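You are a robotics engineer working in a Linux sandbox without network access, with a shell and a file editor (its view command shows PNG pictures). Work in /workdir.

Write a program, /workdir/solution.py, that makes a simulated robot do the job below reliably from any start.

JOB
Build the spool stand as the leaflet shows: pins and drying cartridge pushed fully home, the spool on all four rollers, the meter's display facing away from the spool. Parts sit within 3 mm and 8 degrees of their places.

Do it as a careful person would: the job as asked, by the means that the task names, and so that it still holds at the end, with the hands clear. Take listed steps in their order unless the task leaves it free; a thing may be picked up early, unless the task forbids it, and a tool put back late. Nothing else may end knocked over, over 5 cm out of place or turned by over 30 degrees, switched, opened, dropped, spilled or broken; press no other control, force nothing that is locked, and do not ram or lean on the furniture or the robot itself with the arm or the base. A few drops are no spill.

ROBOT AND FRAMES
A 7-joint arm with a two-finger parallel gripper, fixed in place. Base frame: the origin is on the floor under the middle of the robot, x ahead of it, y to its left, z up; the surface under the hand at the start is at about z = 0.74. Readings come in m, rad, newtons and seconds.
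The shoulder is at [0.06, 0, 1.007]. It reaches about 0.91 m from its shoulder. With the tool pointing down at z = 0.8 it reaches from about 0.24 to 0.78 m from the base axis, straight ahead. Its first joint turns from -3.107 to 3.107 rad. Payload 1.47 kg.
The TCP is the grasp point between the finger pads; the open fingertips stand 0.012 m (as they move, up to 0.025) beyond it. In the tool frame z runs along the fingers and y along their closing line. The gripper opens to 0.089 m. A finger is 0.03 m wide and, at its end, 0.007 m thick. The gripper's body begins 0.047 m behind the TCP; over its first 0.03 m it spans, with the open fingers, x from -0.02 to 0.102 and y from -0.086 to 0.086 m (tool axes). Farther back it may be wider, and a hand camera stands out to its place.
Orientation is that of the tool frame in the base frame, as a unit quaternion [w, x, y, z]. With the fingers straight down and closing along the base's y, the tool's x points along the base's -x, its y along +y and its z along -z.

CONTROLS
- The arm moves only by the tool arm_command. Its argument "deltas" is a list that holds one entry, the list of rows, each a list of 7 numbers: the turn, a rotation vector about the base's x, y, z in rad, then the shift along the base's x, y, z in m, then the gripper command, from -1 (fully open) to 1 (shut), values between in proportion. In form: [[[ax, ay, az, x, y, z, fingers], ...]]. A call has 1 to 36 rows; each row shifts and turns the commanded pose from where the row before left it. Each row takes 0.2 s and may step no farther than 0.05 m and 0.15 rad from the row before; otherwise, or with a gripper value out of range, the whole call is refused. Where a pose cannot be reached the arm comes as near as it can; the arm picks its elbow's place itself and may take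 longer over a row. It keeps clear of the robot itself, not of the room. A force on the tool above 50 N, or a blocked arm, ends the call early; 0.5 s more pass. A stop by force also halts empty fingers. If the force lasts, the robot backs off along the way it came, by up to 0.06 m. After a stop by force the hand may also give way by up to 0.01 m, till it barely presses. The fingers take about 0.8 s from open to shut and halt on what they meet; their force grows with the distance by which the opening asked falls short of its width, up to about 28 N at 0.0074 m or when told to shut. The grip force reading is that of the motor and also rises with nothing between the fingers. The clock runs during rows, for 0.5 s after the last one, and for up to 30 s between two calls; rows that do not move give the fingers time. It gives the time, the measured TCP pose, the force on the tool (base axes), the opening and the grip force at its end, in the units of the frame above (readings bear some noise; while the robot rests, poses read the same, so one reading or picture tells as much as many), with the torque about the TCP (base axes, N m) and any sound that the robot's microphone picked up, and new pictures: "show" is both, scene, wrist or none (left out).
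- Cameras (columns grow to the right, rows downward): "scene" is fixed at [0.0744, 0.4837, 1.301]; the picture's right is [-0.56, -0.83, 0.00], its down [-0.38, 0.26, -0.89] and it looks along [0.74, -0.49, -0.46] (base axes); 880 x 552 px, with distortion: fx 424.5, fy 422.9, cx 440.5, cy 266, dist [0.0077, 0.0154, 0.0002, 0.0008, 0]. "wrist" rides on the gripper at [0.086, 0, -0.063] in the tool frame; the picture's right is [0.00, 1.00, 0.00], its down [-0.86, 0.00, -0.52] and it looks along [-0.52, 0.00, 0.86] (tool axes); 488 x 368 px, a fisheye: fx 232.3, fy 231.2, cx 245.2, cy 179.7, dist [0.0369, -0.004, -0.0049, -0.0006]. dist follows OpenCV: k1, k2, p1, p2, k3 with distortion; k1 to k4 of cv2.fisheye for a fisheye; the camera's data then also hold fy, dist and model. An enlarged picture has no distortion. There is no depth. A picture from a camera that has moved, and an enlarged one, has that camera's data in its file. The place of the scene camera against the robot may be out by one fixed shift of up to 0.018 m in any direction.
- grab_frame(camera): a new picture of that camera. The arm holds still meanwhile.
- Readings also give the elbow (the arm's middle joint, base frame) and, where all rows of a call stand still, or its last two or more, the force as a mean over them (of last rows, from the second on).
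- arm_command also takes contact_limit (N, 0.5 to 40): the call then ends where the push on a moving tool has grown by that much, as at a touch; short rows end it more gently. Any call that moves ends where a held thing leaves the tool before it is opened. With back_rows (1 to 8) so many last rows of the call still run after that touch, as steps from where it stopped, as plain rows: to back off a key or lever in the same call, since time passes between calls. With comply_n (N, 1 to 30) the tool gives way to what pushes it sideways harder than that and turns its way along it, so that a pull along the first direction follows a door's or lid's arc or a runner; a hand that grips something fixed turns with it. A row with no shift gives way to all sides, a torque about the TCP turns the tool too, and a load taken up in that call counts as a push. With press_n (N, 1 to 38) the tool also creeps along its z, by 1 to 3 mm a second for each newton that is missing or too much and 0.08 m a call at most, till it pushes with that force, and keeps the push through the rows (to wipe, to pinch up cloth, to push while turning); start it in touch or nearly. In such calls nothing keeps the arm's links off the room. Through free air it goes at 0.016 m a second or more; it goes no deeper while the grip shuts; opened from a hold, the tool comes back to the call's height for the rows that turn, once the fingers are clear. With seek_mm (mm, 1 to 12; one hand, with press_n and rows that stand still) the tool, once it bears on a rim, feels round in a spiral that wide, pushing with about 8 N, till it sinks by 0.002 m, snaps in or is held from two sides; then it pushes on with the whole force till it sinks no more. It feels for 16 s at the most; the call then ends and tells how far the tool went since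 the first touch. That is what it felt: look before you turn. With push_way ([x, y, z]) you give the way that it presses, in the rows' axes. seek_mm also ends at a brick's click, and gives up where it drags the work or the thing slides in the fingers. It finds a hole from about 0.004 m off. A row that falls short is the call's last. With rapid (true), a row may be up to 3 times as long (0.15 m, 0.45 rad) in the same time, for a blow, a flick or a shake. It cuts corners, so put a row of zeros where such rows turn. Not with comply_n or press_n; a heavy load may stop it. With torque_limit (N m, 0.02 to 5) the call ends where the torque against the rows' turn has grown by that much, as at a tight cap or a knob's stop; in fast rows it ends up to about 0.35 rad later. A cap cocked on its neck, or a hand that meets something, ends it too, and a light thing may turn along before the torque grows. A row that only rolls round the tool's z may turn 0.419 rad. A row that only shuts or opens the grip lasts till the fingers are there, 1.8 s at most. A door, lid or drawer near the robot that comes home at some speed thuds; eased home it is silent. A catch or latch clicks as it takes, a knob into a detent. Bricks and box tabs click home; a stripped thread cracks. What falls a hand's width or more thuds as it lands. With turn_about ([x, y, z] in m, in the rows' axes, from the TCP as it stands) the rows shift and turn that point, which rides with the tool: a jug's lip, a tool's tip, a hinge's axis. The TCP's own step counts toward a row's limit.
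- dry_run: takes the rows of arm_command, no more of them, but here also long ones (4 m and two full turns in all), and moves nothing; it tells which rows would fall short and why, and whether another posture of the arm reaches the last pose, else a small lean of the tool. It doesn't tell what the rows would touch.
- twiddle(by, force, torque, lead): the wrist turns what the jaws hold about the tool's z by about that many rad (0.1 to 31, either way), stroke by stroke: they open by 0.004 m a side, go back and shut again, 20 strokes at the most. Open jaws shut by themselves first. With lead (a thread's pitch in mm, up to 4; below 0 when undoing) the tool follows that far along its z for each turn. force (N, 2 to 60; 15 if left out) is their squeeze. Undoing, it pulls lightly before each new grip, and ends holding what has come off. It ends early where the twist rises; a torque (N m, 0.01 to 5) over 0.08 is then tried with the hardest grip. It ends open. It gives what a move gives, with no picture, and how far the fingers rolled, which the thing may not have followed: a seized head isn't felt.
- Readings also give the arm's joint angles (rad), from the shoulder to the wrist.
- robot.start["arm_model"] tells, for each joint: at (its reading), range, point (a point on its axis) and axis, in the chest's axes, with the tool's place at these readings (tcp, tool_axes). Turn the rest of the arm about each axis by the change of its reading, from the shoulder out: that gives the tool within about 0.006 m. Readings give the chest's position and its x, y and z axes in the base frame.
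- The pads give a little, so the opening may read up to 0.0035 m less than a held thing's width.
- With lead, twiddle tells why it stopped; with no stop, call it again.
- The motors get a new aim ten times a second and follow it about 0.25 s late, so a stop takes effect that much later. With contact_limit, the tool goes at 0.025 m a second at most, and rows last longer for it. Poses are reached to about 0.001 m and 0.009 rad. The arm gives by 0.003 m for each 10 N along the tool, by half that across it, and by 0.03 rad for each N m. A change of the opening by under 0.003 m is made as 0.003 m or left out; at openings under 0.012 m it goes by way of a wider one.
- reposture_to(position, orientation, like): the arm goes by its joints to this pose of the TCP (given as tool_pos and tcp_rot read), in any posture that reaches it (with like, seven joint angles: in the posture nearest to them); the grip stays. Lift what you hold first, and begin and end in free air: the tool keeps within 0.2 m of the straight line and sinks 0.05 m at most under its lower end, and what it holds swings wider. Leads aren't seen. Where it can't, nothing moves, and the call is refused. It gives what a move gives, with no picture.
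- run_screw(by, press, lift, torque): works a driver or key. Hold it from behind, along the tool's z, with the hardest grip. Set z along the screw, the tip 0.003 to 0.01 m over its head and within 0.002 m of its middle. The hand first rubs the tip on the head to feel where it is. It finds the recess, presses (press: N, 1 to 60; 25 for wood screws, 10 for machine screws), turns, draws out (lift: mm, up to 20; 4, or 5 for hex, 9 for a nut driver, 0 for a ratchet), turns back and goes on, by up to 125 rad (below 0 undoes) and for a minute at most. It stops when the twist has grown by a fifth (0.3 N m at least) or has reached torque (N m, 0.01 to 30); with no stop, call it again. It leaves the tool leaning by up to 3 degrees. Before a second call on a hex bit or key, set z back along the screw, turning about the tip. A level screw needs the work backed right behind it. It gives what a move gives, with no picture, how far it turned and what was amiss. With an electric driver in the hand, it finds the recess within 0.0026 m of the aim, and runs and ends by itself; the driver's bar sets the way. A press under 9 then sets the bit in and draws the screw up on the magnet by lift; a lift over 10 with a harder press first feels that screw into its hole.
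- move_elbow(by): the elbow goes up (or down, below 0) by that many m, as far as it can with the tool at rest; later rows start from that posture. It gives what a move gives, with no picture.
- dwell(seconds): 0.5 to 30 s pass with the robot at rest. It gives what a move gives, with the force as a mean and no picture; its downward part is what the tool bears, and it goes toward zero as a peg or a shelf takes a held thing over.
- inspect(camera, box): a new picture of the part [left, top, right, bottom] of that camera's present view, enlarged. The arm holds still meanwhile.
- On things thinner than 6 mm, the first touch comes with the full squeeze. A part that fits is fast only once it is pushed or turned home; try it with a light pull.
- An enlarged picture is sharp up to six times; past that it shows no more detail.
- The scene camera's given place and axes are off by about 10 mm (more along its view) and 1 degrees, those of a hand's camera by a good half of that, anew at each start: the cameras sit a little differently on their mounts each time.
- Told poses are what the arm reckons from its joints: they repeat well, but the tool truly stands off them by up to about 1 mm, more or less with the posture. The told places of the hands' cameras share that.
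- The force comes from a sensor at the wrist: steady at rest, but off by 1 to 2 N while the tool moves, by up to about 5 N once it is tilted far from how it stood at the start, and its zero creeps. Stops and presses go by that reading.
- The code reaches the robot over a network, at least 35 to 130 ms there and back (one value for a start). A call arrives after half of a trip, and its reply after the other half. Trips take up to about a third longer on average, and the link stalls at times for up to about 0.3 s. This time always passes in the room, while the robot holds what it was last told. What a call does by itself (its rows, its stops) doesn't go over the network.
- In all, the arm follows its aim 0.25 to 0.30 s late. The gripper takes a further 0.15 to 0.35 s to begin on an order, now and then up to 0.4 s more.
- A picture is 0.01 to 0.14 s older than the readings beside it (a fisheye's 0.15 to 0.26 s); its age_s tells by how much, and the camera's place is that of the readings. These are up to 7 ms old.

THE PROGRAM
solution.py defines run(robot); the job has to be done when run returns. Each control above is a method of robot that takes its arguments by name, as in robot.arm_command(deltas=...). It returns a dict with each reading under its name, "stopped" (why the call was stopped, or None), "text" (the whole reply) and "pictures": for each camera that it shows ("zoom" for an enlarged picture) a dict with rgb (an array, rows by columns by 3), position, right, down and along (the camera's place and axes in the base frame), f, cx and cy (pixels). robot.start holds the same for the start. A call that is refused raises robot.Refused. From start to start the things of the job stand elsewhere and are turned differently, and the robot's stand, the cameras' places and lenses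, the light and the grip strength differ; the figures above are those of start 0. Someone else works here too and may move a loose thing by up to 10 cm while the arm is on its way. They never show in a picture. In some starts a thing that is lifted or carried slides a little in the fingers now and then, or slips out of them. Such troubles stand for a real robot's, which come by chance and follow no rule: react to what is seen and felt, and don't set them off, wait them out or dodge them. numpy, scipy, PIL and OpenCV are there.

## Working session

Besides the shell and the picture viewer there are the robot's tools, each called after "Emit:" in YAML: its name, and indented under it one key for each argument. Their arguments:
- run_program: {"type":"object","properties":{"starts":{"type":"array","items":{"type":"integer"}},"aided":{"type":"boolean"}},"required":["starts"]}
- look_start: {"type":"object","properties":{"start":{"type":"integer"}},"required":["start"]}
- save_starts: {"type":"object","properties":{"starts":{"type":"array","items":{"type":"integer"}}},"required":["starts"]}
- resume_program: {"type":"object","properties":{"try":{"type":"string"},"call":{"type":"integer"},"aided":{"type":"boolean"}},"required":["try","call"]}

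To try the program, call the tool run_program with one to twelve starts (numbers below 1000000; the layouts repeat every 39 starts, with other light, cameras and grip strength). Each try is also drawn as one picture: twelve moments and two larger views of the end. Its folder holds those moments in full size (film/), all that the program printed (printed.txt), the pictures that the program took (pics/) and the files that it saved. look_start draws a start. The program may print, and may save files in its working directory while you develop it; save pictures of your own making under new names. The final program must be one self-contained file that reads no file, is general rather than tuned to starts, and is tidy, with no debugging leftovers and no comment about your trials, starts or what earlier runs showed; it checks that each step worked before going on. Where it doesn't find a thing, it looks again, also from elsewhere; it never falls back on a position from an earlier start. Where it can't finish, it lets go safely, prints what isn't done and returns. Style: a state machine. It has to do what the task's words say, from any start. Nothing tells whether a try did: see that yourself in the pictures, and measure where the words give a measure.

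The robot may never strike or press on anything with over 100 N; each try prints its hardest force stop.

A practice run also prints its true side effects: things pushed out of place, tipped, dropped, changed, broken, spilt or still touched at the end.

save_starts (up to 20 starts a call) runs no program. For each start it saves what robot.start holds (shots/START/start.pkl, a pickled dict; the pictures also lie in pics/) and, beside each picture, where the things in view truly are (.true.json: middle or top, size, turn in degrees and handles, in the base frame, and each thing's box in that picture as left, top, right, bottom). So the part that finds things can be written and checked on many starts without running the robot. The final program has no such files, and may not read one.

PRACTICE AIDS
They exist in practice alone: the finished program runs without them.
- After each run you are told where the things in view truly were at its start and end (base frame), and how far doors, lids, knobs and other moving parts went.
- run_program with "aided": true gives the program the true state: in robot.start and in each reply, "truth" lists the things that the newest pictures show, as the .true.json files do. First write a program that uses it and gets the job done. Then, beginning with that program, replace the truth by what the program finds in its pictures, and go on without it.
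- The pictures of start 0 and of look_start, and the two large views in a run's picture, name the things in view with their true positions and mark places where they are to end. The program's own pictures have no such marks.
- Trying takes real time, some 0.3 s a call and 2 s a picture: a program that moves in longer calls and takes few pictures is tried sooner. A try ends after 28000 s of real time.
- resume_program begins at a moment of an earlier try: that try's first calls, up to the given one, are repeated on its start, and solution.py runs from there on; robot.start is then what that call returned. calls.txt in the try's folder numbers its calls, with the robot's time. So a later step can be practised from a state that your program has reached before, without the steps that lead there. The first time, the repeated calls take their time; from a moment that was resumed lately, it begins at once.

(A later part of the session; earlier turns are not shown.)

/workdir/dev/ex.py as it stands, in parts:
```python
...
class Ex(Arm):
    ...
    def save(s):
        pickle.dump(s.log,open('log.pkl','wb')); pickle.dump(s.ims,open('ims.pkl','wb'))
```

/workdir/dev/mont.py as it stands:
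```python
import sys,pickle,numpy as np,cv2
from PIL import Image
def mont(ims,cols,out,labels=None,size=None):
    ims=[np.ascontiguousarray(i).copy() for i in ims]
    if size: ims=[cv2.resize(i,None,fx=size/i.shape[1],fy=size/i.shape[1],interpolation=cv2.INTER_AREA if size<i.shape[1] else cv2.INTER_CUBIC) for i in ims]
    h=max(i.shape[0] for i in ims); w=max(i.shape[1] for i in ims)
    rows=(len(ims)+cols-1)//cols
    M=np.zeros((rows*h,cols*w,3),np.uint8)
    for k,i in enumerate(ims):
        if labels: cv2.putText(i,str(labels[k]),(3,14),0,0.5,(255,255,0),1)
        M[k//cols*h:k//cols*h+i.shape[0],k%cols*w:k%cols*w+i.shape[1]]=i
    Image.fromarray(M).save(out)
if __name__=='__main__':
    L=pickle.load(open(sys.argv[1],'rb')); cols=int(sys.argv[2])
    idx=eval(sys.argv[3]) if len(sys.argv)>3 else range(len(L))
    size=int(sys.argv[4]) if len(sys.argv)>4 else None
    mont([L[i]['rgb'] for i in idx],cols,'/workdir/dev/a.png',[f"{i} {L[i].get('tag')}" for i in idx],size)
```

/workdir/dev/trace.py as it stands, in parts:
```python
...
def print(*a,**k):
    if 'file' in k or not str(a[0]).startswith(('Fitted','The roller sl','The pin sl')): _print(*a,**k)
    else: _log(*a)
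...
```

View /workdir/runs/051_start442/film.png

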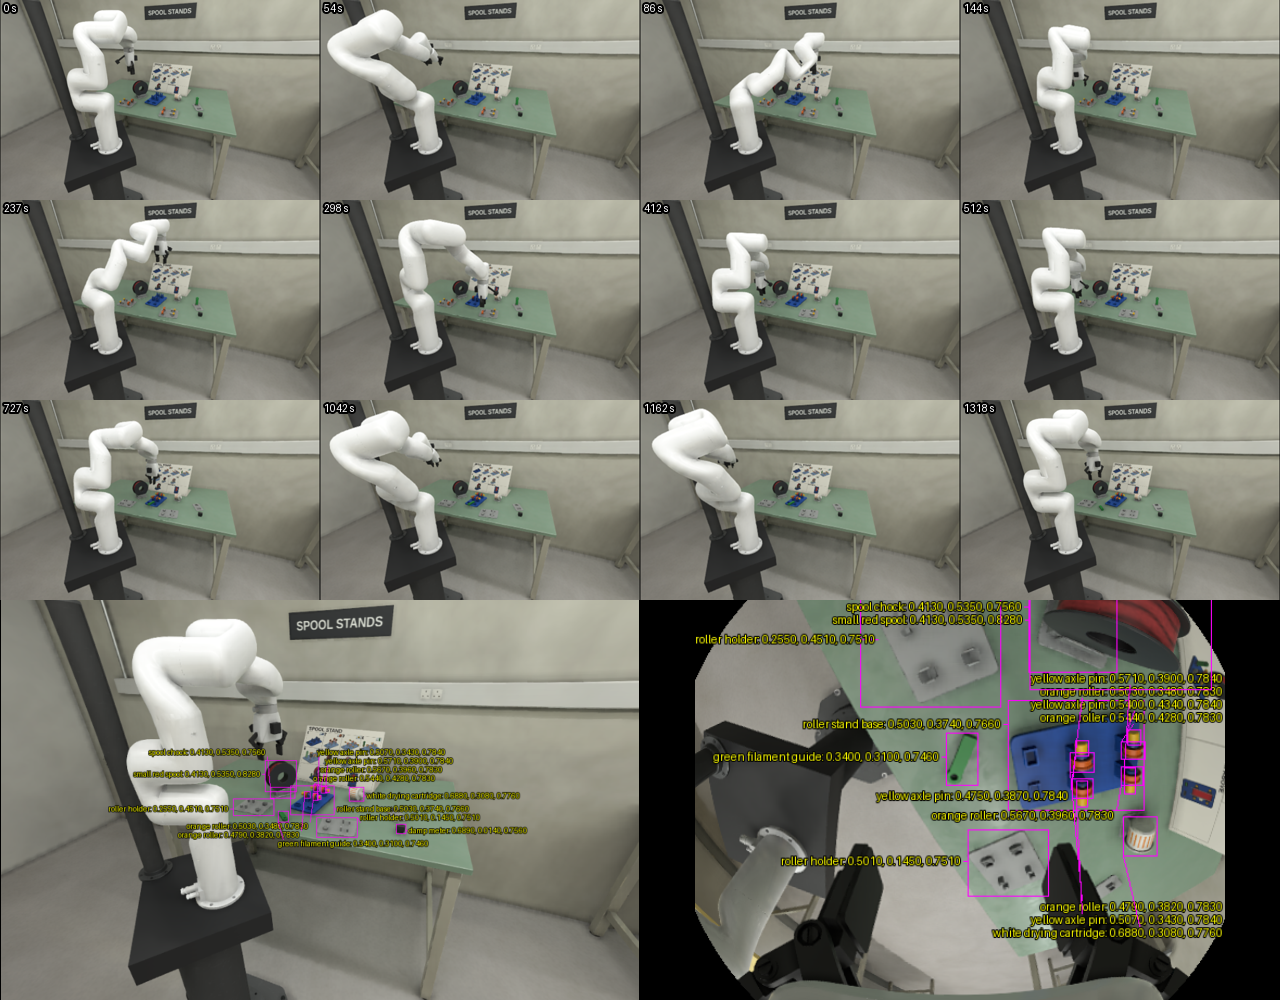

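View /workdir/runs/051_start451/film.png

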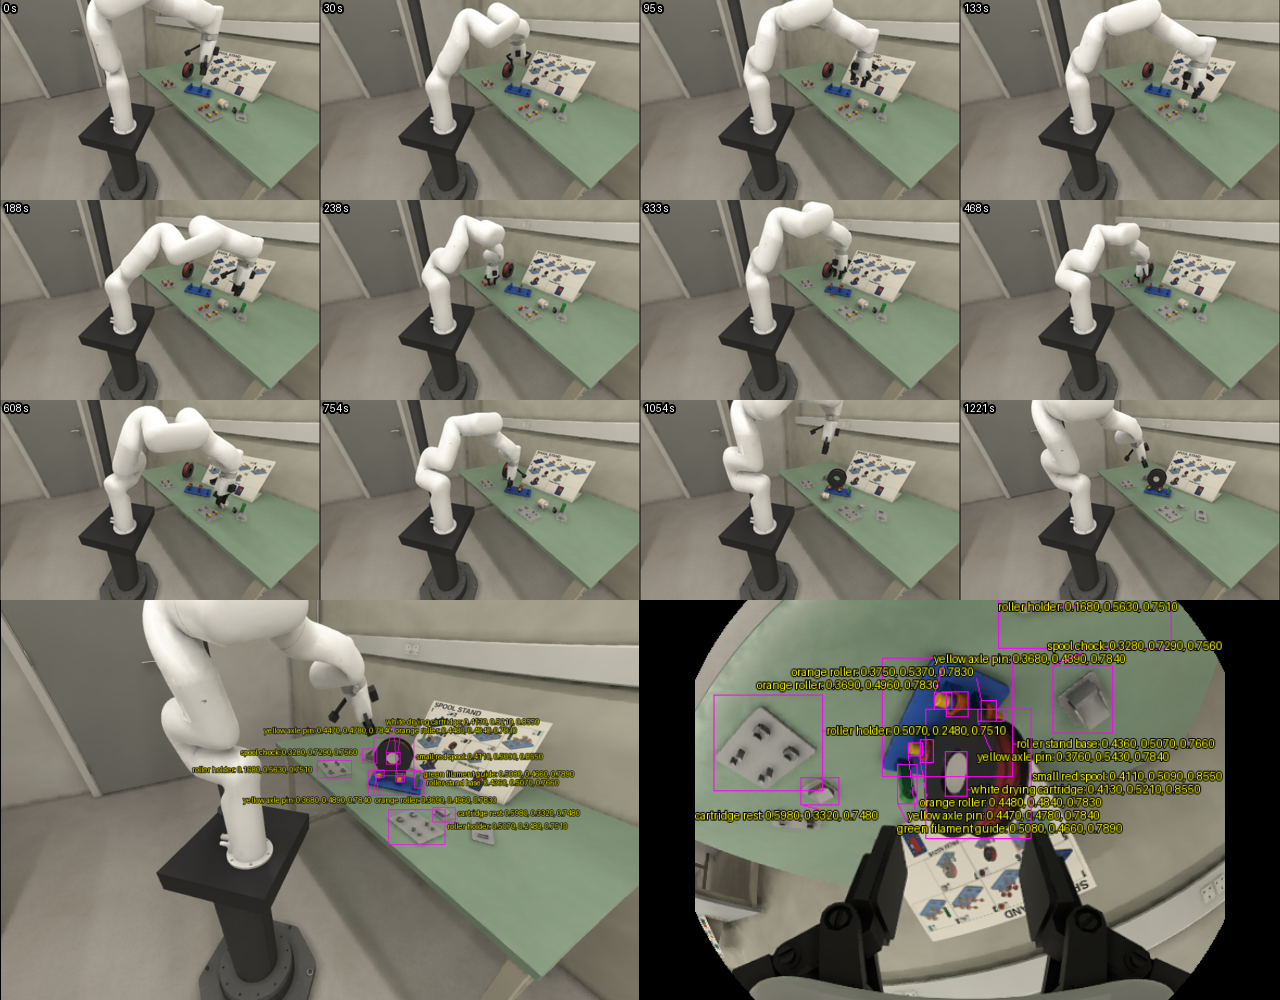

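```bash
cd /workdir && python3 - <<'E'
from PIL import Image
import glob
def mont(files,out,cols,size):
    ims=[Image.open(f).convert('RGB') for f in files]
    rows=-(-len(ims)//cols)
    M=Image.new('RGB',(cols*size,rows*size))
    from PIL import ImageDraw
    for i,(im,f) in enumerate(zip(ims,files)):
        im.thumbnail((size,size)); M.paste(im,(i%cols*size,i//cols*size)); ImageDraw.Draw(M).text((i%cols*size+3,i//cols*size+3),f.split('/')[-1],fill='yellow')
    M.save(out)
z=sorted(glob.glob('runs/051_start451/pics/*_zoom.png')); print([f.split('/')[-1][:3] for f in z[-50:]])
mont(z[-4:],'dev/a.png',4,400)
z=sorted(glob.glob('runs/051_start442/pics/*_zoom.png')); print([f.split('/')[-1][:3] for f in z[-40:]])
mont(z[-24:],'dev/b.png',6,260)
E
sed -n 335,380p runs/051_start442/calls.txt | tr '\n' ';'; sed -n 1762,1800p solution.py
```

```text
['380', '382', '384', '386', '389', '398', '403', '407', '410', '411', '413', '417', '420', '424', '428', '430', '431', '433', '436', '439', '443', '448', '452', '455', '456', '458', '461', '464', '469', '473', '477', '480', '483', '486', '494', '496', '509', '513', '547', '548', '550', '553', '555', '557', '559', '562', '579', '581', '583', '587']
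['280', '282', '284', '288', '296', '300', '305', '307', '308', '310', '313', '315', '317', '319', '322', '331', '334', '338', '354', '356', '383', '385', '417', '420', '431', '434', '458', '460', '488', '490', '502', '504', '528', '530', '560', '562', '567', '571', '577', '580']
335 710.4 s arm_command;336 711.8 s move_elbow;337 712.8 s arm_command;338 712.9 s grab_frame;339 718.9 s arm_command;340 726.7 s arm_command;341 726.8 s inspect;342 738.7 s arm_command;343 738.8 s inspect;344 762.2 s arm_command;345 763.3 s move_elbow;346 764.4 s arm_command;347 764.5 s grab_frame;348 766.8 s arm_command;349 766.9 s grab_frame;350 769.4 s arm_command;351 769.5 s grab_frame;352 772.0 s arm_command;353 772.1 s grab_frame;354 774.6 s arm_command;355 774.7 s grab_frame;356 776.6 s arm_command;357 776.7 s grab_frame;358 779.0 s arm_command;359 779.1 s grab_frame;360 781.4 s arm_command;361 782.5 s move_elbow;362 783.5 s arm_command;363 783.6 s grab_frame;364 785.9 s arm_command;365 787.0 s move_elbow;366 788.1 s arm_command;367 788.2 s grab_frame;368 790.3 s arm_command;369 791.4 s move_elbow;370 792.5 s arm_command;371 792.6 s grab_frame;372 799.2 s arm_command;373 807.0 s arm_command;374 807.1 s inspect;375 818.1 s arm_command;376 818.2 s inspect;377 841.1 s arm_command;378 842.2 s move_elbow;379 843.3 s arm_command;380 843.4 s grab_frame;            return (all(norm((point - place)[:2]) > close for point, _ in spots)
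                    and any(view.shows(place[None], world.built() + screens(view))[0] for view in views))

        spots = [(point, view) for view in views for point, area in blobs(view, kind.tones, kind.stored.height)
                 if kind.areas[0] < area < kind.areas[1] and world.inland(point) > -0.02
                 and view.lens.shows(view.project(point)) and not view.covered(point[None], screens(view))[0]]
        close = 0.01 + 0.6 * kind.shape.radius
        world.loose = [thing for thing in world.loose if thing.kind is not kind or not gone(thing.T[:3, 3])]

        def rank(spot):
            point, view = spot
            witnesses = {witness for other, witness in spots if norm(other - point) < close}
            return world.unlikely(kind, point), -len(witnesses), norm(point - view.eye)

        tried, most = [], self.missing(kind) + 4
        for point, view in sorted(spots, key=rank):
            parts = world.built()[1:] + [(thing.kind.shape, thing.T) for thing in world.loose]
            if (self.missing(kind) and len(tried) < most and all(norm(point - p) > close for p in tried)
                    and not view.covered(point[None], parts)[0]):
                tried.append(point)
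                self.examine(kind, point)

    def examine(self, kind, point):
        """Looks closely for a part near a point, from a second side too unless it is in its holder, and notes it."""
        world, views, thing = self.world, [], None

        def suits(eye):
            if thing and kind is METER and facing(views[0].eye, thing.T) < 0.45:
                return facing(eye, thing.T) > 0.48
            return all(angle(eye - point, view.eye - point) > 0.5 for view in views)

        while (len(views) < 2 and not (thing and thing.stored)
               and self.face(point, 0.22 + kind.shape.radius, suits=suits)):
            views.append(self.eyes.zoom(point, 0.025 + 1.3 * kind.shape.radius))
            thing = identify(views, kind, point, world.floors(point), world.built() + self.carried(views[-1]))
        if thing and all(apart(thing.T, T)[0] > 0.008 for shape, T in world.solids() if shape is kind.shape):
            thing.front_known = kind is not METER or settle_display(views, thing)
            world.loose.append(thing)
```

View /workdir/dev/a.png

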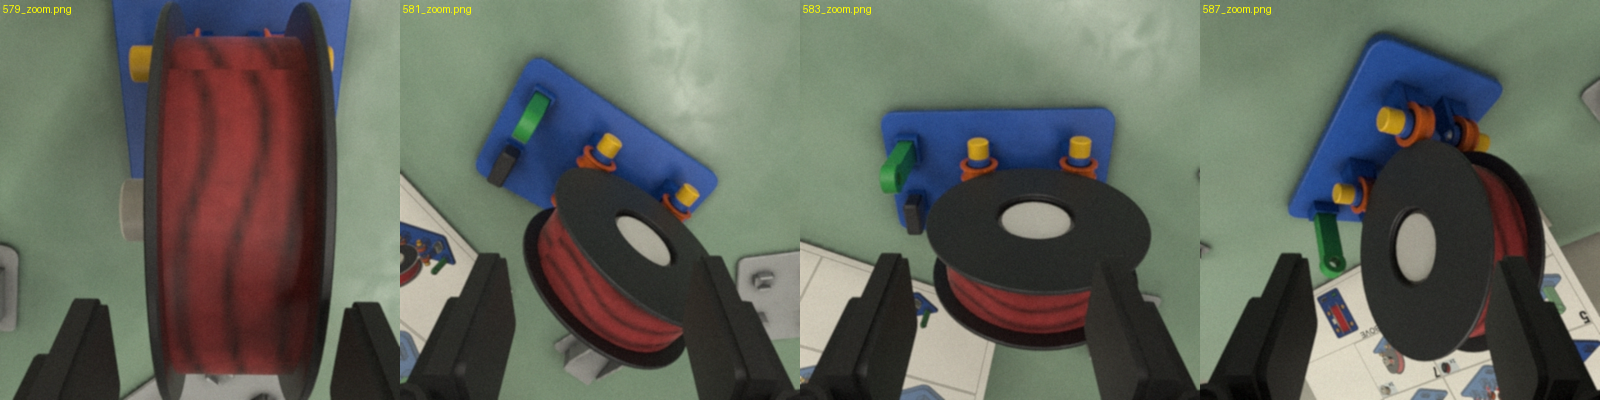

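View /workdir/dev/b.png

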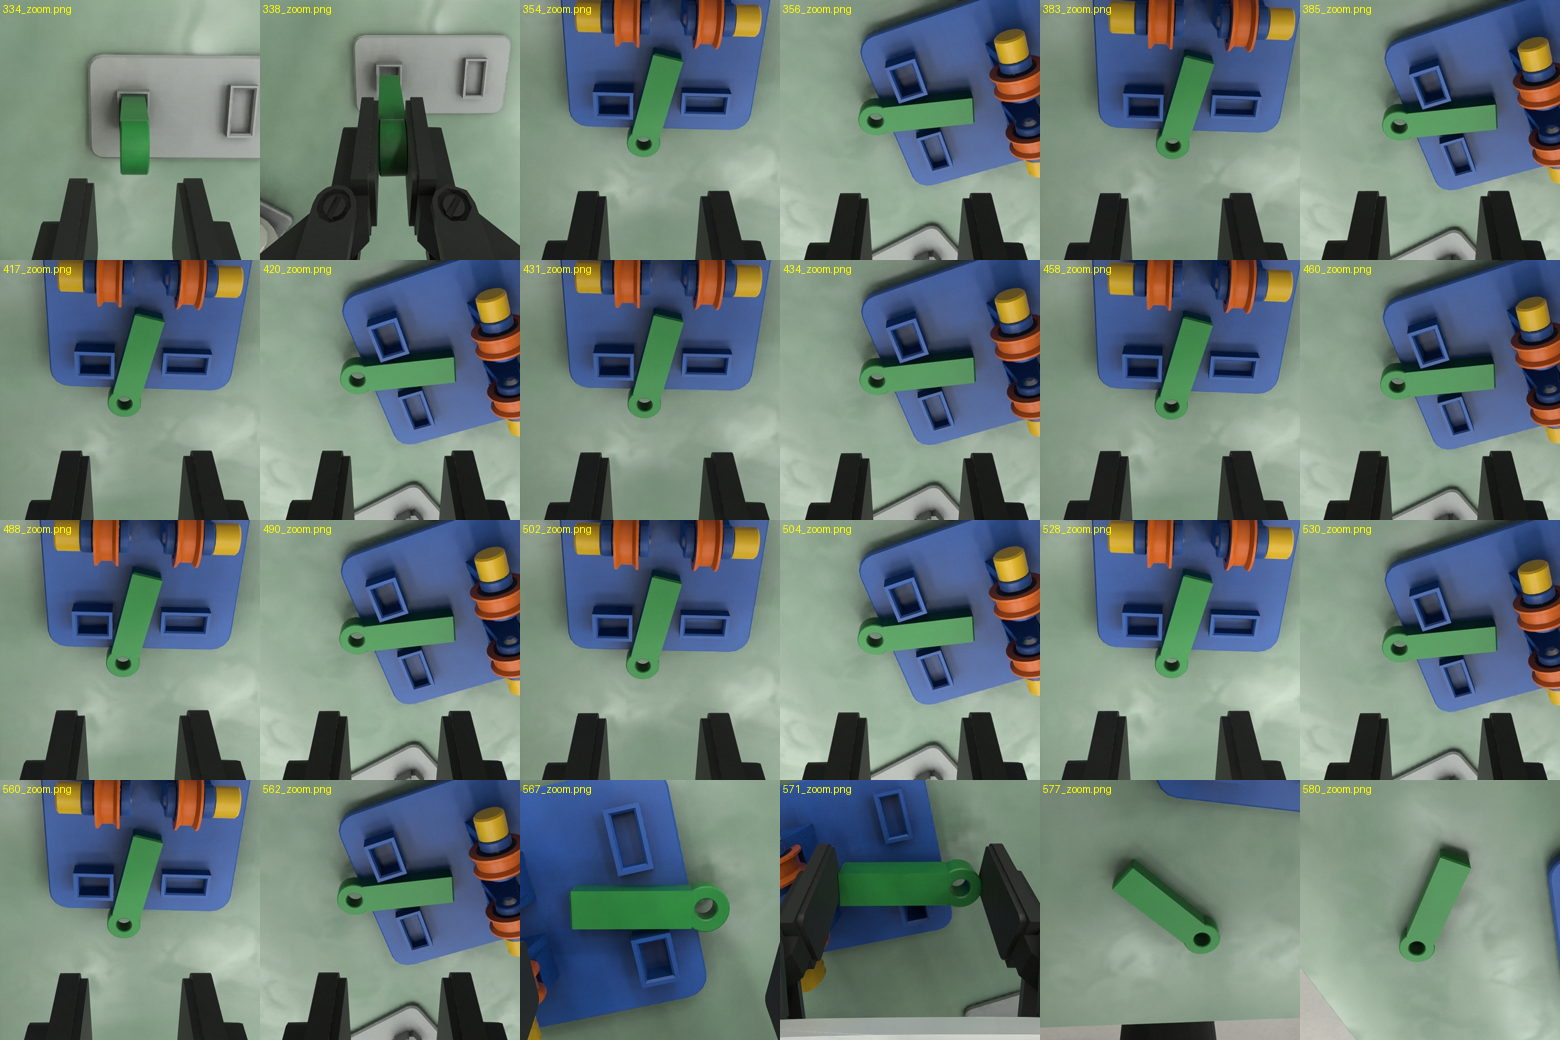

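```bash
cd /workdir && cat dev/rv.py | head -70; cat runs/051_start442/pics/354_zoom.json; echo; grep -n "^class View" -A48 solution.py; grep -n "^class Eyes" -A32 solution.py
```

```text
import sys,pickle,glob
sys.path.insert(0,'/workdir/dev')
from core import *
from mont import mont
np.set_printoptions(suppress=True,precision=2,linewidth=170)
def show(T): return f"{np.round(T[:3,3]*1e3,1)} {np.round(Rotation.from_matrix(T[:3,:3]).as_euler('xyz',True),1)}"
def P(x,y,z,rx=0,ry=0,rz=0): return pose(Rotation.from_euler('xyz',[rx,ry,rz],True).as_matrix(),np.array([x,y,z])*MM)
class Run:
    def __init__(s,r):
        s.d=sorted(glob.glob('/workdir/runs/*'))[-1] if r=='-' else sorted(glob.glob('/workdir/runs/%s*'%r))[0]
        s.L=pickle.load(open(s.d+'/views.pkl','rb'))
    def at(s,i):
        c,n,p,g,m,r=s.L[i]; p=dict(p); p['rgb']=cv2.imdecode(p['rgb'],1); return View(p,g,m,r)
    def idx(s,k): return max(i for i,e in enumerate(s.L) if e[1]<=k)
    def view(s,k): return s.at(s.idx(k))
def draw(v,shape,T,others=(),k=3,crop=True):
    im=cv2.resize(np.clip(v.rgb,0,255).astype(np.uint8),None,fx=k,fy=k,interpolation=cv2.INTER_CUBIC); o=Outline(v,shape,T,others)
    u=(o.pixels+.5)*k-.5
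    for p,b in zip(u,o.outer): cv2.circle(im,tuple(np.round(p*16).astype(int).tolist()),16,(255,0,255) if b else (0,255,255),-1,cv2.LINE_AA,4)
    if crop:
        c=(u.min(0)+u.max(0))/2; h=int((u.max(0)-u.min(0)).max()*.6); im=cv2.getRectSubPix(im,(2*h,2*h),tuple(c.tolist()))
    return im
def snap(run,c,name=None):
    S,st=pickle.load(open(Run(run).d+'/snaps.pkl','rb')); s=[v for k,v in S.items() if k[0]==c and name in(None,k[1])][0]
    K={k.name:k for k in KINDS}; w=World(Chain(st))
    for k in('base','leaflet','table','bare_spots','seated'): setattr(w,k,s[k])
    w.loose=[Thing(K[n],*r) for n,*r in s['loose']]; w.empty_holders=[(K[n].holder,T) for n,T in s['empty']]
    return w,s
def surveys(run):
    """groups of consecutive fisheye frames taken by a survey"""
    R=Run(run); G={}
    for i,e in enumerate(R.L):
        if e[2].get('model')=='fisheye': G.setdefault(e[1],[]).append(i)
    return R,[g for g in G.values() if len(g)>1]
{"position": [0.5383, 0.4119, 1.0025], "right": [0.6077, -0.7941, -0.0019], "down": [-0.679, -0.5209, 0.5173], "along": [-0.4118, -0.3131, -0.8558], "f": 812.5, "cx": 244.7, "cy": 238.8, "age_s": 0.23}
383:class View:
384-    """A picture, where its camera stood, and the things that may hide a part in it; a dark one is smoothed more."""
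385-
386-    def __init__(self, picture, gain, mount_error=np.eye(4), reading=None):
387-        axes = Rotation.from_matrix(np.c_[picture["right"], picture["down"], picture["along"]]).as_matrix()
388-        self.told, self.hand = pose(axes, picture["position"]), []
389-        if reading:
390-            self.tool = pose(axes @ MOUNT[:3, :3].T, reading["tool_pos"])
391-            self.told = self.tool @ MOUNT
392-            self.hand = [(hand_shapes(round(reading["opening"] / MM)).seen, self.tool)]
393-        self.mount(mount_error)
394-        self.lens = Lens(picture)
395-        self.rgb = (picture["rgb"] * gain).astype(np.float32)
396-        self.blur = 0.6 * math.sqrt(max(gain.mean(), 1.36))
397-        self.soft = cv2.GaussianBlur(np.sqrt(self.rgb) * 16, (0, 0), self.blur)
398-        self.maps = {}
399-
400-    def mount(self, error):
401-        self.camera = self.told @ error
402-        self.eye = self.camera[:3, 3]
403-
404-    def project(self, points):
405-        return self.lens.project((points - self.eye) @ self.camera[:3, :3])
406-
407-    def on_level(self, pixel, z):
408-        ray = self.camera[:3, :3] @ self.lens.ray(pixel)
409-        return self.eye + ray * (z - self.eye[2]) / min(ray[2], -1e-3)
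410-
411-    def covered(self, points, solids):
412-        """Which points lie behind one of some shapes."""
413-        covered = np.zeros(len(points), bool)
414-        for shape, T in solids:
415-            covered |= shape.crosses(apply(inv(T), points), apply(inv(T), self.eye), grow=2 * MM)
416-        return covered
417-
418-    def shows(self, points, others=()):
419-        """Which points lie in the picture, hidden neither by the hand nor by other shapes."""
420-        ahead = (points - self.eye) @ self.camera[:3, 2] > 0
421-        return self.lens.shows(self.project(points)) & ahead & ~self.covered(points, [*self.hand, *others])
422-
423-    def scale(self, point):
424-        """Pixels to the metre at a point."""
425-        across = self.camera[:3, :2].T * MM
426-        return norm(self.project(point + across) - self.project(point), axis=1).mean() / MM
427-
428-    def tone(self, tone):
429-        """For each pixel, from 0 to 1, how well it has that colour."""
430-        if "hsv" not in self.maps:
431-            smooth = cv2.GaussianBlur(self.rgb, (0, 0), self.blur) / 255
1319:class Eyes:
1320-    """Takes pictures with the hand's camera."""
1321-
1322-    def __init__(self, arm):
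1323-        self.arm = arm
1324-        picture = arm.robot.start["pictures"]["wrist"]
1325-        self.lens = Lens(picture)
1326-        self.gain = table_gain(picture["rgb"], np.ones(3, np.float32))
1327-        self.mount_error = np.eye(4)
1328-
1329-    def view(self, picture):
1330-        """The colour cast is taken from wide pictures only, as glare pales the table in close ones."""
1331-        if picture.get("model") == "fisheye":
1332-            gain = self.gain = table_gain(picture["rgb"], self.gain)
1333-        else:
1334-            green = table_gain(picture["rgb"], self.gain, 0.6 * TABLE_COLOUR[1] / self.gain[1])[1]
1335-            gain = self.gain * green / self.gain[1]
1336-        return View(picture, gain, self.mount_error, self.arm.reading)
1337-
1338-    def frame(self):
1339-        return self.view(self.arm.robot.grab_frame(camera="wrist")["pictures"]["wrist"])
1340-
1341-    def zoom(self, point, radius):
1342-        """An enlarged picture of what lies within a radius of a point."""
1343-        there = apply(inv(self.arm.tool @ MOUNT @ self.mount_error), point)
1344-        half = np.clip(self.lens.focal[0] * math.atan(radius / norm(there)), 24, self.lens.size[1] / 2 - 1)
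1345-        middle = np.clip(self.lens.project(there), half, self.lens.size - half)
1346-        window = [int(v) for v in (*(middle - half), *(middle + half))]
1347-        return self.view(self.arm.robot.inspect(camera="wrist", box=window)["pictures"]["zoom"])
1348-
1349-    def calibrate(self, views, base):
1350-        """Finds how the camera sits on its mount from views of the base, which lies flat; gives the base's pose."""
1351-        def misses(x):
```

```bash
cd /workdir && sed -n '/^Grip = /,/^# -.* the world/p' solution.py | head -230
```

```text
Grip = namedtuple("Grip", "T width opening cost")
Rest = namedtuple("Rest", "rotation height period")
Holder = namedtuple("Holder", "height xs ys top plate")
Step = namedtuple("Step", "name kind seat")
UPRIGHT, ON_END, ON_FACE = np.eye(3), turn(Y * math.pi / 2), turn(X * math.pi / 2)
PIN_LYING, GUIDE_ON_EDGE = turn(Y * 0.168), turn(Y * 1.539)
HOLDER_PLATE = 4.5
LEANS = (0, 15, 30, 45)
BOTH_WAYS = (0, -15, 15, -30, 30, -45, 45)


def grips(point, forward, width, leans, beyond, room=99, cost=0.0):
    """Ways to hold a part at a point, in its own axes (mm, degrees).

    The fingers come down leaning towards forward, end beyond the point, and stay within room of it on that side.
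    """
    found = []
    for lean in np.radians(leans):
        s, c = math.sin(lean), math.cos(lean)
        approach, across = forward * s - Z * c, forward * c + Z * s
        depth = min(beyond, (room - 3 * c) / s) if s > 0 else beyond
        back = max(0, 16 - (room - depth * s) / abs(c))
        place = (np.array(point) + approach * depth - across * back) * MM - approach * tip_depth(width * MM)
        found += [Grip(pose(np.c_[x, np.cross(approach, x), approach], place), width * MM, (width + 12) * MM, cost)
                  for x in (across, -across)]
    return found


def lying(rotation, found):
    """Grips that are given for a part as it lies turned, in the part's own axes."""
    return [grip._replace(T=pose(rotation.T) @ grip.T) for grip in found]


def rescues(point, forward, width, beyond, cost=3.0):
    """Ways to take a part out of a tight spot or from far off: with the fingers' middle, edge or lowest corner."""
    found = grips(point, forward, width, [0], beyond, cost=cost - 0.5)
    for way in (forward, -forward):
        upset = np.array([-Z, np.cross(way, Z), -way])
        found += grips(point, way, width, (0, 10, 25, 40), beyond, 4.5, cost)
        found += lying(upset, grips(upset @ point, X, width, (70, 50), beyond, beyond + 1.5, cost + 0.2))
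    return found


class Kind:
    """What is known of a sort of part. Round parts lie along their x axis; lengths are given in mm.

    areas bound its patch in a picture, entry is its way from first touch to home, play its slack in the seat,
    rests are the ways it can lie, and squeezes are the grips that press it home against what takes it.
    """

    def __init__(self, name, shape, tones, areas, entry, play, rests, grips, holder=None, squeezes=(),
                 is_round=False, reversible=False):
        self.name, self.shape, self.tones, self.areas = name, shape, tones, areas
        self.entry, self.play, self.rests, self.squeezes = entry * MM, play, rests, squeezes
        narrow = [grip._replace(opening=grip.width + 4.5 * MM, cost=grip.cost + 2) for grip in grips]
        self.grips = sorted(grips + narrow, key=lambda grip: grip.cost)
        self.is_round, self.pushed = is_round, bool(squeezes)
        rolls = np.radians(np.arange(0, 360, 10)) if is_round else [0]
        self.twins = [level((0, 0, 0), yaw) @ pose(turn(X * roll))
                      for yaw in ([0, math.pi] if reversible else [0]) for roll in rolls]
        self.holder, self.stored = None, rests[0]
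        if holder:
            floor = -holder.height
            self.holder = Shape([(PLAIN, box(holder.xs, holder.ys, (floor, holder.top))),
                                 (PLAIN, box(*holder.plate, (floor, floor + HOLDER_PLATE)))], step=2)
            self.stored = Rest(UPRIGHT, holder.height, 180 if reversible else 360)

    def like(self, T, other):
        """Of the poses that look the same as T, the one nearest to the other."""
        T = min((T @ twin for twin in self.twins), key=lambda twin: -np.trace(twin[:3, :3].T @ other[:3, :3]))
        return pose(swing(other[:3, 0], T[:3, 0]) @ other[:3, :3], T[:3, 3]) if self.is_round else T


ROLLER = Kind("roller", roller_shape(), [ORANGE], (90, 1100), entry=24.5, play=0.6, is_round=True, reversible=True,
              rests=[Rest(UPRIGHT, 15, 180), Rest(ON_END, 6, 1)],
              holder=Holder(23.6, (-9.5, 9.5), (-10.5, 10.5), -9, [(-30, 30), (-27, 27)]),
              grips=grips((0, 0, 0), X, 30, LEANS[:2], 12) + grips((0, 0, 0), X, 30, LEANS, 8, cost=0.4)
              + grips((0, 0, 0), X, 30, (30, 45, 60), 8, 4.8, 1)
              + rescues((0, 0, 0), X, 30, 4) + rescues((0, 0, 8), Y, 12, 6)
              + lying(ON_END, rescues((0, 0, 2), X, 30, 4)))
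PIN = Kind("pin", pin_shape(), [YELLOW], (60, 500), entry=25, play=0.25, is_round=True,
           rests=[Rest(UPRIGHT, 8, 360), Rest(PIN_LYING, 6.8, 360), Rest(ON_END.T, 19, 1)],
           holder=Holder(23.5, (-16, 14), (-4.5, 4.5), -4, [(-41, 99), (-28, 28)]),
           grips=grips((-12.5, 0, 0), X, 16, [0], 10, 4.5) + grips((-12.5, 0, 0), X, 16, LEANS, 6, 4.5, 0.3)
           + rescues((-12.5, 0, 0), X, 16, 3.5) + lying(ON_END.T, rescues((0, 0, 13), X, 8, 7))
           + [grip for rotation in (UPRIGHT, PIN_LYING) for grip in lying(rotation, rescues((0, 0, 0), Y, 38, 3.5))],
           squeezes=grips((-0.5, 0, 4), Y, 37, [0], 0))
GUIDE = Kind("guide", guide_shape(), [GREEN], (120, 2000), entry=12, play=0.4, reversible=True,
             rests=[Rest(UPRIGHT, 37, 180), Rest(ON_FACE, 6, 360), Rest(GUIDE_ON_EDGE, 10.2, 360)],
             holder=Holder(41.5, (-12.3, 12.3), (-9.3, 9.3), -28.5, [(-30, 30), (-26, 26)]),
             grips=grips((0, 0, 26), X, 12, LEANS, 14) + grips((0, 0, 18), X, 12, (45, 60, 90), 8, 8, 1)
             + grips((0, 0, 2), Y, 18, (45, 60, 85), 4.5, 4.8, 1)
             + lying(ON_FACE, rescues((0, 0, 2), Y, 18, 4) + rescues((0, 0, 2), X, 74, 4, 6))
             + lying(GUIDE_ON_EDGE, rescues((0, 0, 4), X, 12, 5) + rescues((0, 0, 2), Y, 74, 5, 6)))
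METER = Kind("meter", meter_shape(), [DARK], (280, 1900), entry=8, play=0.4,
             rests=[Rest(UPRIGHT, 16, 180), Rest(ON_FACE, 7, 360), Rest(ON_END, 16, 360),
                    Rest(ON_FACE @ ON_FACE, 16, 180)],
             grips=grips((0, 0, 6), X, 14, BOTH_WAYS[:3], 8) + grips((0, 0, 8), X, 14, BOTH_WAYS[3:], 3, cost=0.3)
             + grips((0, 0, 2), X, 14, (-60, 60, -90, 90, -135, 135, -150, 150), 2, cost=1)
             + grips((0, 0, 6), Y, 32, BOTH_WAYS[:5], 7, cost=0.5)
             + [grip for side in (-Y, Y) for grip in grips((0, 0, 13), side, 32, (38, 45, 60, 85), 5, 5.8, 1)]
             + [grip for face in (ON_FACE, ON_FACE.T)
                for grip in lying(face, rescues(face @ Z * 4 + Z * 2, Y, 32, 4) + rescues(Z * 2, X, 32, 4, 6))]
             + [grip for end in (ON_END, ON_END.T)
                for grip in lying(end, rescues(end @ Z * 4 + Z * 9, X, 14, 5) + rescues(Z * 7, Y, 32, 5, 6))])
SPOOL = Kind("spool", spool_shape(), [RED, BLACK], (3500, 26000), entry=8, play=1.5, is_round=True, reversible=True,
             rests=[Rest(UPRIGHT, 70, 180), Rest(ON_END, 21.8, 1)],
             holder=Holder(87.5, (-40, 40), (-50, 50), -57, [(-40, 40), (-50, 50)]),
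             grips=grips((0, 0, 48), Y, 44, [0], 18))
CARTRIDGE = Kind("cartridge", cartridge_shape(), [WHITE, PALE], (1200, 3800), entry=40, play=1, is_round=True,
                 rests=[Rest(turn(Y * 0.108), 27.7, 360), Rest(ON_END, 29.5, 1)],
                 holder=Holder(36, (-11, 32), (-27, 27), -20, [(-23, 32), (-27, 27)]),
                 grips=grips((-21.5, 0, 0), X, 24, LEANS + (60,), 12, 6.5)
                 + grips((-25, 0, 0), X, 24, (0, 7), 4.5, 4.5, 1),
                 squeezes=grips((9.8, 0, 23), Y, 47, [0], 0))
KINDS = [SPOOL, CARTRIDGE, ROLLER, PIN, GUIDE, METER]


def seat(x, y, z, yaw=0.0):
    return level(np.array([x, y, z]) * MM, yaw)


FORKS = [(side, y) for y in FORK_ROWS for side in (-1, 1)]
HUB_Y = sum(FORK_ROWS) / 2
HUB_Z = AXLE_Z - 1 + math.sqrt(82.5 ** 2 - (FORK_ROWS[1] - HUB_Y) ** 2)
STEPS = [*(Step(f"roller {n + 1}", ROLLER, seat(side * FORK_X, y, AXLE_Z - 1.3)) for n, (side, y) in enumerate(FORKS)),
         *(Step(f"pin {n + 1}", PIN, seat(side * (FORK_OUTSIDE - 6), y, AXLE_Z, math.pi * (side > 0)))
           for n, (side, y) in enumerate(FORKS)),
         Step("guide", GUIDE, seat(*GUIDE_SOCKET, PLATE_Z + 37)),
         Step("meter", METER, seat(*METER_SOCKET, PLATE_Z + 16)),
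         Step("spool", SPOOL, seat(0, HUB_Y, HUB_Z)),
         Step("cartridge", CARTRIDGE, seat(11.4, HUB_Y, HUB_Z - 0.9, math.pi))]
BORE_LIP = (-0.0105, 0, -0.025)

# Ways to take hold of the base, listed by the step after which they can be used.
BASE_GRIPS = {
    None: [*(grip for y in FORK_ROWS for grip in grips((0, y, AXLE_Z), Y, 2 * FORK_OUTSIDE, BOTH_WAYS[:5], 10)),
           *grips((*GUIDE_SOCKET, 19.5), X, 18.6, [0], 5.5, cost=1),
           *grips((*GUIDE_SOCKET, 19.5), Y, 24.6, [0], 5.5, cost=1)],
    **{f"pin {n + 1}": grips((side * FORK_X, y, AXLE_Z), X, 30, BOTH_WAYS[:3], 4, cost=1)
       for n, (side, y) in enumerate(FORKS)},
    "guide": grips((*GUIDE_SOCKET, PLATE_Z + 63), X, 12, BOTH_WAYS[:5], 14)}


# ---------------------------------------------------------------- the work place and ways through it

FAR = 0.02
STAND_OFF = 0.05
HOVER = 0.012
REGRASP = 20
TILT = 0.6


class Thing:
    """A loose part: it lies in one of its usual ways (settled), perhaps in its holder, or anyhow."""

    def __init__(self, kind, T, settled=False, stored=False):
        self.kind, self.T, self.settled, self.stored = kind, T, settled, stored
        self.front_known = True

    def holder(self):
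        return [(self.kind.holder, level(self.T[:3, 3], heading(self.T[:3, 0])))] if self.stored else []


def backed(T, distance):
    """A tool pose drawn back along the fingers."""
    return moved(T, -distance * T[:3, 2])


def lean_cost(T):
    lean = angle(T[:3, 2], -Z)
    return (lean / 0.55) ** 2 if lean < 1.2 else math.inf


def gap_between(shape, T, solids):
    """The least distance, up to FAR, from a shape to the table and to some solids."""
    least = min(FAR, apply(T, shape.hull)[:, 2].min() - TABLE)
    for other, place in solids:
        there = inv(place) @ T
        if least > 0 and norm(apply(there, shape.middle) - other.middle) < shape.radius + other.radius + FAR:
            for a, b, b_in_a in ((other, shape, there), (shape, other, inv(there))):
                points = apply(b_in_a, b.sparse)
                points = points[((points > a.hull.min(0) - FAR) & (points < a.hull.max(0) + FAR)).all(1)]
                least = a.gaps(points, FAR).min(initial=least) if len(points) else least
    return least


def standing_cost(kind, grip):
    """The cost of setting a part upright on the bare table with a grip."""
    T = pose(kind.rests[0].rotation, Z * (TABLE + kind.rests[0].height * MM)) @ grip.T
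    return lean_cost(T) if min(gap_between(shape, T, []) for shape in hand_shapes(40)) > MM else math.inf


class Relief:
    """A height map of the table and some solids, all grown by a margin."""
    CELL = 0.003
    STEPS = np.arange(-1.2, 1.2, CELL) + CELL / 2

    def __init__(self, solids, margin):
        self.heights = np.full((len(self.STEPS),) * 2, TABLE + margin)
        for shape, T in solids:
            for corners, planes in zip(shape.corners, shape.planes):
                corners, (a, b, c, d) = apply(T, corners), (planes @ inv(T)).T
                xs, ys = map(slice, self.cells(corners.min(0) - margin), self.cells(corners.max(0) + margin) + 1)
                c = np.where(abs(c) < 1e-6, 1e-6, c)
                z = (margin - d - self.STEPS[xs, None, None] * a - self.STEPS[ys, None] * b) / c
                top, bottom = z[..., c > 0].min(-1), z[..., c < 0].max(-1)
                self.heights[xs, ys] = np.maximum(self.heights[xs, ys], np.where(top > bottom, top, 0))

    def cells(self, points):
        return np.clip(np.round((points[..., :2] - self.STEPS[0]) / self.CELL), 0, len(self.STEPS) - 1).astype(int)

    def under(self, points):
        cells = self.cells(points)
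        return self.heights[cells[..., 0], cells[..., 1]]


class World:
    """Where things are believed to be, and where the hand can go among them."""

    def __init__(self, chain):
        self.chain = chain
        self.base = self.leaflet = self.table = None
        self.loose, self.empty_holders, self.bare_spots = [], [], []
        self.seated = {}

    def built(self, without=None):
        """The base and the parts on it, as shapes with their poses."""
        parts = [(step.kind.shape, self.base @ self.seated[step.name]) for step in STEPS
                 if step.name in self.seated and step is not without]
```

```bash
cd /workdir && sed -n '/^class World/,/def route/p' solution.py | sed -n 12,200p; sed -n '/^def refit/,/^def identify/p' solution.py | head -90
```

```text
        parts = [(step.kind.shape, self.base @ self.seated[step.name]) for step in STEPS
                 if step.name in self.seated and step is not without]
        return [] if self.base is None else [(BASE, self.base)] + parts

    def around(self):
        """All else on the table, as shapes with their poses."""
        leaflet = [] if self.leaflet is None else [(LEAFLET, self.leaflet)]
        holders = [holder for thing in self.loose for holder in thing.holder()] + self.empty_holders
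        return leaflet + holders + [(thing.kind.shape, thing.T) for thing in self.loose]

    def solids(self):
        return self.built() + self.around()

    def partly_in(self, step, T):
        """Whether a part at T has entered the seat of a step."""
        goal = self.goal(step)
        way, offset = goal[:3, 0] if step.kind.pushed else -Z, (goal - T)[:3, 3]
        return norm(np.cross(offset, way)) < 0.002 + 3 * step.kind.play * MM and offset @ way < step.kind.entry - 0.003

    def floors(self, point):
        """The heights of what a part near a point may be lying on."""
        on_base = bool((abs(apply(inv(self.base), point)[:2]) < [0.07, 0.11]).all())
        on_holder = any(norm((T[:3, 3] - point)[:2]) < 0.09 for _, T in self.empty_holders)
        return TABLE + np.array([0] + [PLATE_Z] * on_base + [HOLDER_PLATE] * on_holder) * MM

    def inland(self, point):
        """How far a point lies inside the table's edge."""
        return cv2.pointPolygonTest(self.table, (float(point[0]), float(point[1])), True)

    def unlikely(self, kind, point):
        """Whether a patch of a kind's colour may well be the table's edge, or a shadow on another part's holder."""
        spot = [(*point[:2], TABLE + 0.002)]
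        return self.inland(point) < 0.015 or not kind.holder and any(
            shape.gaps(apply(inv(T), spot), FAR)[0] < 0.008 for shape, T in self.around())

    def goal(self, step):
        """Where a step's part belongs; the cartridge goes by where the spool really sits."""
        if step.kind is CARTRIDGE and "spool" in self.seated:
            return self.base @ self.seated["spool"] @ inv(STEPS[-2].seat) @ step.seat
        return self.base @ step.seat

    def hides(self, point, eye):
        """Whether something tall stands in or near a line of sight."""
        return any(shape.crosses(apply(inv(T), [point]), apply(inv(T), eye), 0.3, 0.015)[0]
                   for shape, T in self.solids() if shape in (LEAFLET, SPOOL.shape, GUIDE.shape))

    def gaps(self, T, opening, solids):
        hand = hand_shapes(round(opening / MM))
        return gap_between(hand.fingers, T, solids), gap_between(hand.bulk, T, solids)

    def clearance(self, T, opening, load):
        """The least gap that the hand leaves at a pose, with a load (a shape and its pose in the hand) if given."""
        solids = self.solids()
        return min(*self.gaps(T, opening, solids), gap_between(load[0], T @ load[1], solids) if load else FAR)

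    def strain(self, T, opening, back):
        """The cost of working at a tool pose that is come to from a little way back; infinite if it can't be."""
        if apply(T, hand_shapes(round(opening / MM)).fingers.hull)[:, 2].min() < TABLE + 0.5 * MM:
            return math.inf
        postures = [self.chain.solve(there, spare=0.05) for there in (moved(T, back + Z * 0.03), moved(T, back), T)]
        if any(joints is None for joints in postures):
            return math.inf
        solids = self.solids()
        fingers, bulk = np.min([self.gaps(moved(T, back * t), opening, solids) for t in (0, 0.5, 1)], axis=0)
        if fingers < 0.3 * MM or bulk < 1.5 * MM:
            return math.inf
        twisted, stretched = (postures[-1][6] / 3) ** 4, max(0, 1.0 - postures[-1][3])
        tight = fingers < 0.8 * MM or bulk < 3 * MM or not all(self.chain.has_spare(j, 0.17) for j in postures)
        blind = self.hides(apply(T, Z * 0.025), apply(T, MOUNT[:3, 3]))
        return 0.3 * twisted + 0.5 * stretched + 0.6 * (1 - bulk / FAR) ** 2 + 0.6 * blind + 4 * tight

    def cheapest(self, poses, opening, back=lambda T: -STAND_OFF * T[:3, 2], limit=math.inf):
        """Of some tool poses, the best one to work at and its cost; no pose if all cost more than the limit."""
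        best = None
        for T in sorted(poses, key=lean_cost):
            if lean_cost(T) >= limit:
                break
            cost = lean_cost(T) + self.strain(T, opening, back(T))
            if cost < limit:
                best, limit = T, cost
        return best, (math.inf if best is None else limit)

    def placing(self, kind, goal, held, opening, limit=math.inf):
        """The best tool pose that brings a part, held so in the hand, to a goal."""
        way = goal[:3, 0] if kind.pushed else -Z
        return self.cheapest([goal @ twin @ inv(held) for twin in kind.twins], opening,
                             lambda T: -way * (kind.entry + HOVER), limit)

    def grasping(self, thing, goal):
        """The best grip that takes a part, its tool pose, and the cost.

        The cost counts a REGRASP if the grip can't go on to the goal, and two if it can't even set the part upright.
        """
        kind, best, limit = thing.kind, (None, None), math.inf
        upright = kind.like(thing.T, level((0, 0, 0), heading(thing.T[:3, 0])))
        for grip in kind.grips:
            poses = [upright @ twin @ grip.T for twin in kind.twins]
            T, cost = self.cheapest(poses, grip.opening, limit=limit - grip.cost)
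            if T is not None:
                cost += grip.cost
                placing = self.placing(kind, goal, inv(grip.T), grip.opening, limit - cost)[1]
                cost += min(placing, REGRASP + min(standing_cost(kind, grip), REGRASP))
                if cost < limit:
                    best, limit = (grip, T), cost
        return *best, limit

    def squeezing(self, step, short):
        """The best tool pose to squeeze home a part that is so short of its seat, the cost, and the opening for it."""
        goal, squeezes = self.goal(step), step.kind.squeezes
        opening = min(WIDEST, squeezes[0].width + 1.25 * short + 0.007)
        shift = -goal[:3, 0] * short / 2 - Z * (tip_depth(squeezes[0].width) - tip_depth(opening))
        return *self.cheapest([moved(goal @ grip.T, shift) for grip in squeezes], opening), opening

    def shifted(self, shift):
        """A copy in which the base stands somewhere else."""
        trial = copy.copy(self)
        trial.base, trial.seated = moved(self.base, shift), dict(self.seated)
        return trial

    def hardship(self, shift):
        """The mean cost of the work still to do on the base, if it were shifted so, give or take a little."""
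        total = 0.0
        for error in (X, Y, -X, -Y):
            trial = self.shifted(shift + 0.007 * error)
            for step in (step for step in STEPS if step.name not in self.seated):
                kind, least = step.kind, REGRASP
                taken = [thing for thing in trial.loose if thing.kind is kind]
                trial.loose = [thing for thing in trial.loose if thing not in taken]
                trial.empty_holders = trial.empty_holders + [holder for thing in taken for holder in thing.holder()]
                for grip in kind.grips[:12]:
                    cost = trial.placing(kind, trial.goal(step), inv(grip.T), grip.opening, least - grip.cost)[1]
                    least = min(least, cost + grip.cost)
                total += least + (min(trial.squeezing(step, 0.002)[1], 5) if kind.pushed else 0)
                trial.seated[step.name] = step.seat
        return total / 4

    def drawing(self):
        """A short slide for the base and the grip for it, if it stands barely within reach or too near to something."""
        best, least, others = None, self.hardship(np.zeros(3)) - 1.5, self.around()
        relief, inland = Relief(others, 0.008), min(0.13, self.inland(self.base[:3, 3]))
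        holds = [grip for name, found in BASE_GRIPS.items() if name is None or name in self.seated for grip in found]
        yaws = np.radians([0, -40, 40, -80, 80, -130, 130, 180])
        for length, yaw in itertools.product((0.03, 0.045, 0.015, 0.07), yaws):
            shift = turn(Z * yaw) @ outward(self.base[:3, 3]) * -length
            trial = self.shifted(shift)
            free = (relief.under(apply(trial.base, BASE.sparse)).max() < TABLE + 0.009
                    and all(gap_between(BASE, moved(self.base, shift * t), others) > MM for t in (0.33, 0.67))
                    and self.inland(trial.base[:3, 3]) > inland)
            if least > 3.5 and free and (cost := self.hardship(shift)) < least:
                costs = [grip.cost + max(world.cheapest([world.base @ grip.T], grip.opening)[1]
                                         for world in (self, trial)) for grip in holds]
                if min(costs) < math.inf:
                    best, least = (shift, holds[np.argmin(costs)]), cost
        return best

    def layings(self, kind, held, opening):
        """Ways to lay a held part on bare table: the part as it would lie, and the tool's pose.

        A pin may be let go with its tip raised, as it then sinks down by itself.
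        """
        handy = outward(self.base[:3, 3]) * 0.45
        spots = [spot for spot in self.bare_spots if norm(spot[:2]) > 0.33 and self.inland(spot) > 0.09
                 and all(norm((spot - thing.T[:3, 3])[:2]) > 0.05 + thing.kind.shape.radius for thing in self.loose)]
        flips = [turn(Z * flip) for flip in ((0, math.pi) if kind is METER else (0,))]
        ways = [(rest, flip, 0) for rest in kind.rests for flip in flips]
        ways += [(kind.rests[1], UPRIGHT, 0.85)] if kind is PIN else []
        for spot in sorted(spots, key=lambda spot: norm((spot - handy)[:2]))[:24:4]:
            for (rest, flip, raised), yaw in itertools.product(ways, np.radians(np.arange(0, 360, 45))):
                there = level(spot + Z * rest.height * MM, yaw) @ pose(rest.rotation @ flip)
                goal = there @ pose(turn(Y * -raised))
                goal = moved(goal, Z * (TABLE + 0.003 - apply(goal, kind.shape.hull)[:, 2].min()))
                T = self.cheapest([goal @ twin @ inv(held) for twin in kind.twins], opening)[0]
                if T is not None and gap_between(kind.shape, moved(goal, Z * FAR), self.solids()) > 0.01:
                    yield Thing(kind, there, True), T

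    def turning(self, start, goal, roll):
        """The tool's turn to a goal, from the last joint's angle roll: about the upright, and in its own axes."""
        joints = self.chain.solve(goal, spare=0)
        spin = wrap(self.chain.bearing(goal[:3, 3]) - self.chain.bearing(start[:3, 3])) - (joints[6] - roll)
        D = goal[:3, :3] @ start[:3, :3].T
        spin += wrap(math.atan2(D[1, 0] - D[0, 1], D[0, 0] + D[1, 1]) - spin)
        return spin, turn_of(start[:3, :3].T @ turn(-Z * spin) @ goal[:3, :3])

    def route(self, start, goal, opening, load, roll):
def refit(views, thing, others, reach):
    """Fits a loose part anew near where it is believed to be."""
    slack = ([8, 8, 0.5], [0.1, 0.1, 6]) if thing.settled else ([8, 8, 6], [8, 8, 8])
    return best_fit(views, thing.kind.shape, fan(thing.T, 8, 4), doubt(thing.kind, thing.T, *slack), reach,
                    others + thing.holder())


def tumble(views, kind, place, others):
    """Fits a part that leans on something, by trying it turned every way."""
    poses = [pose(R, place) for R in Rotation.random(300 if kind.is_round else 1500, random_state=0).as_matrix()]
    fits = [Fit(views, kind.shape, T, doubt(kind, T, 8, 8), others).slide(0.008) for T in poses]
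    fits.sort(key=lambda fit: -fit.match)
    return [Thing(kind, fit.polish([3]).T) for fit in fits[:8]]


def identify(views, kind, point, floors, others):
```

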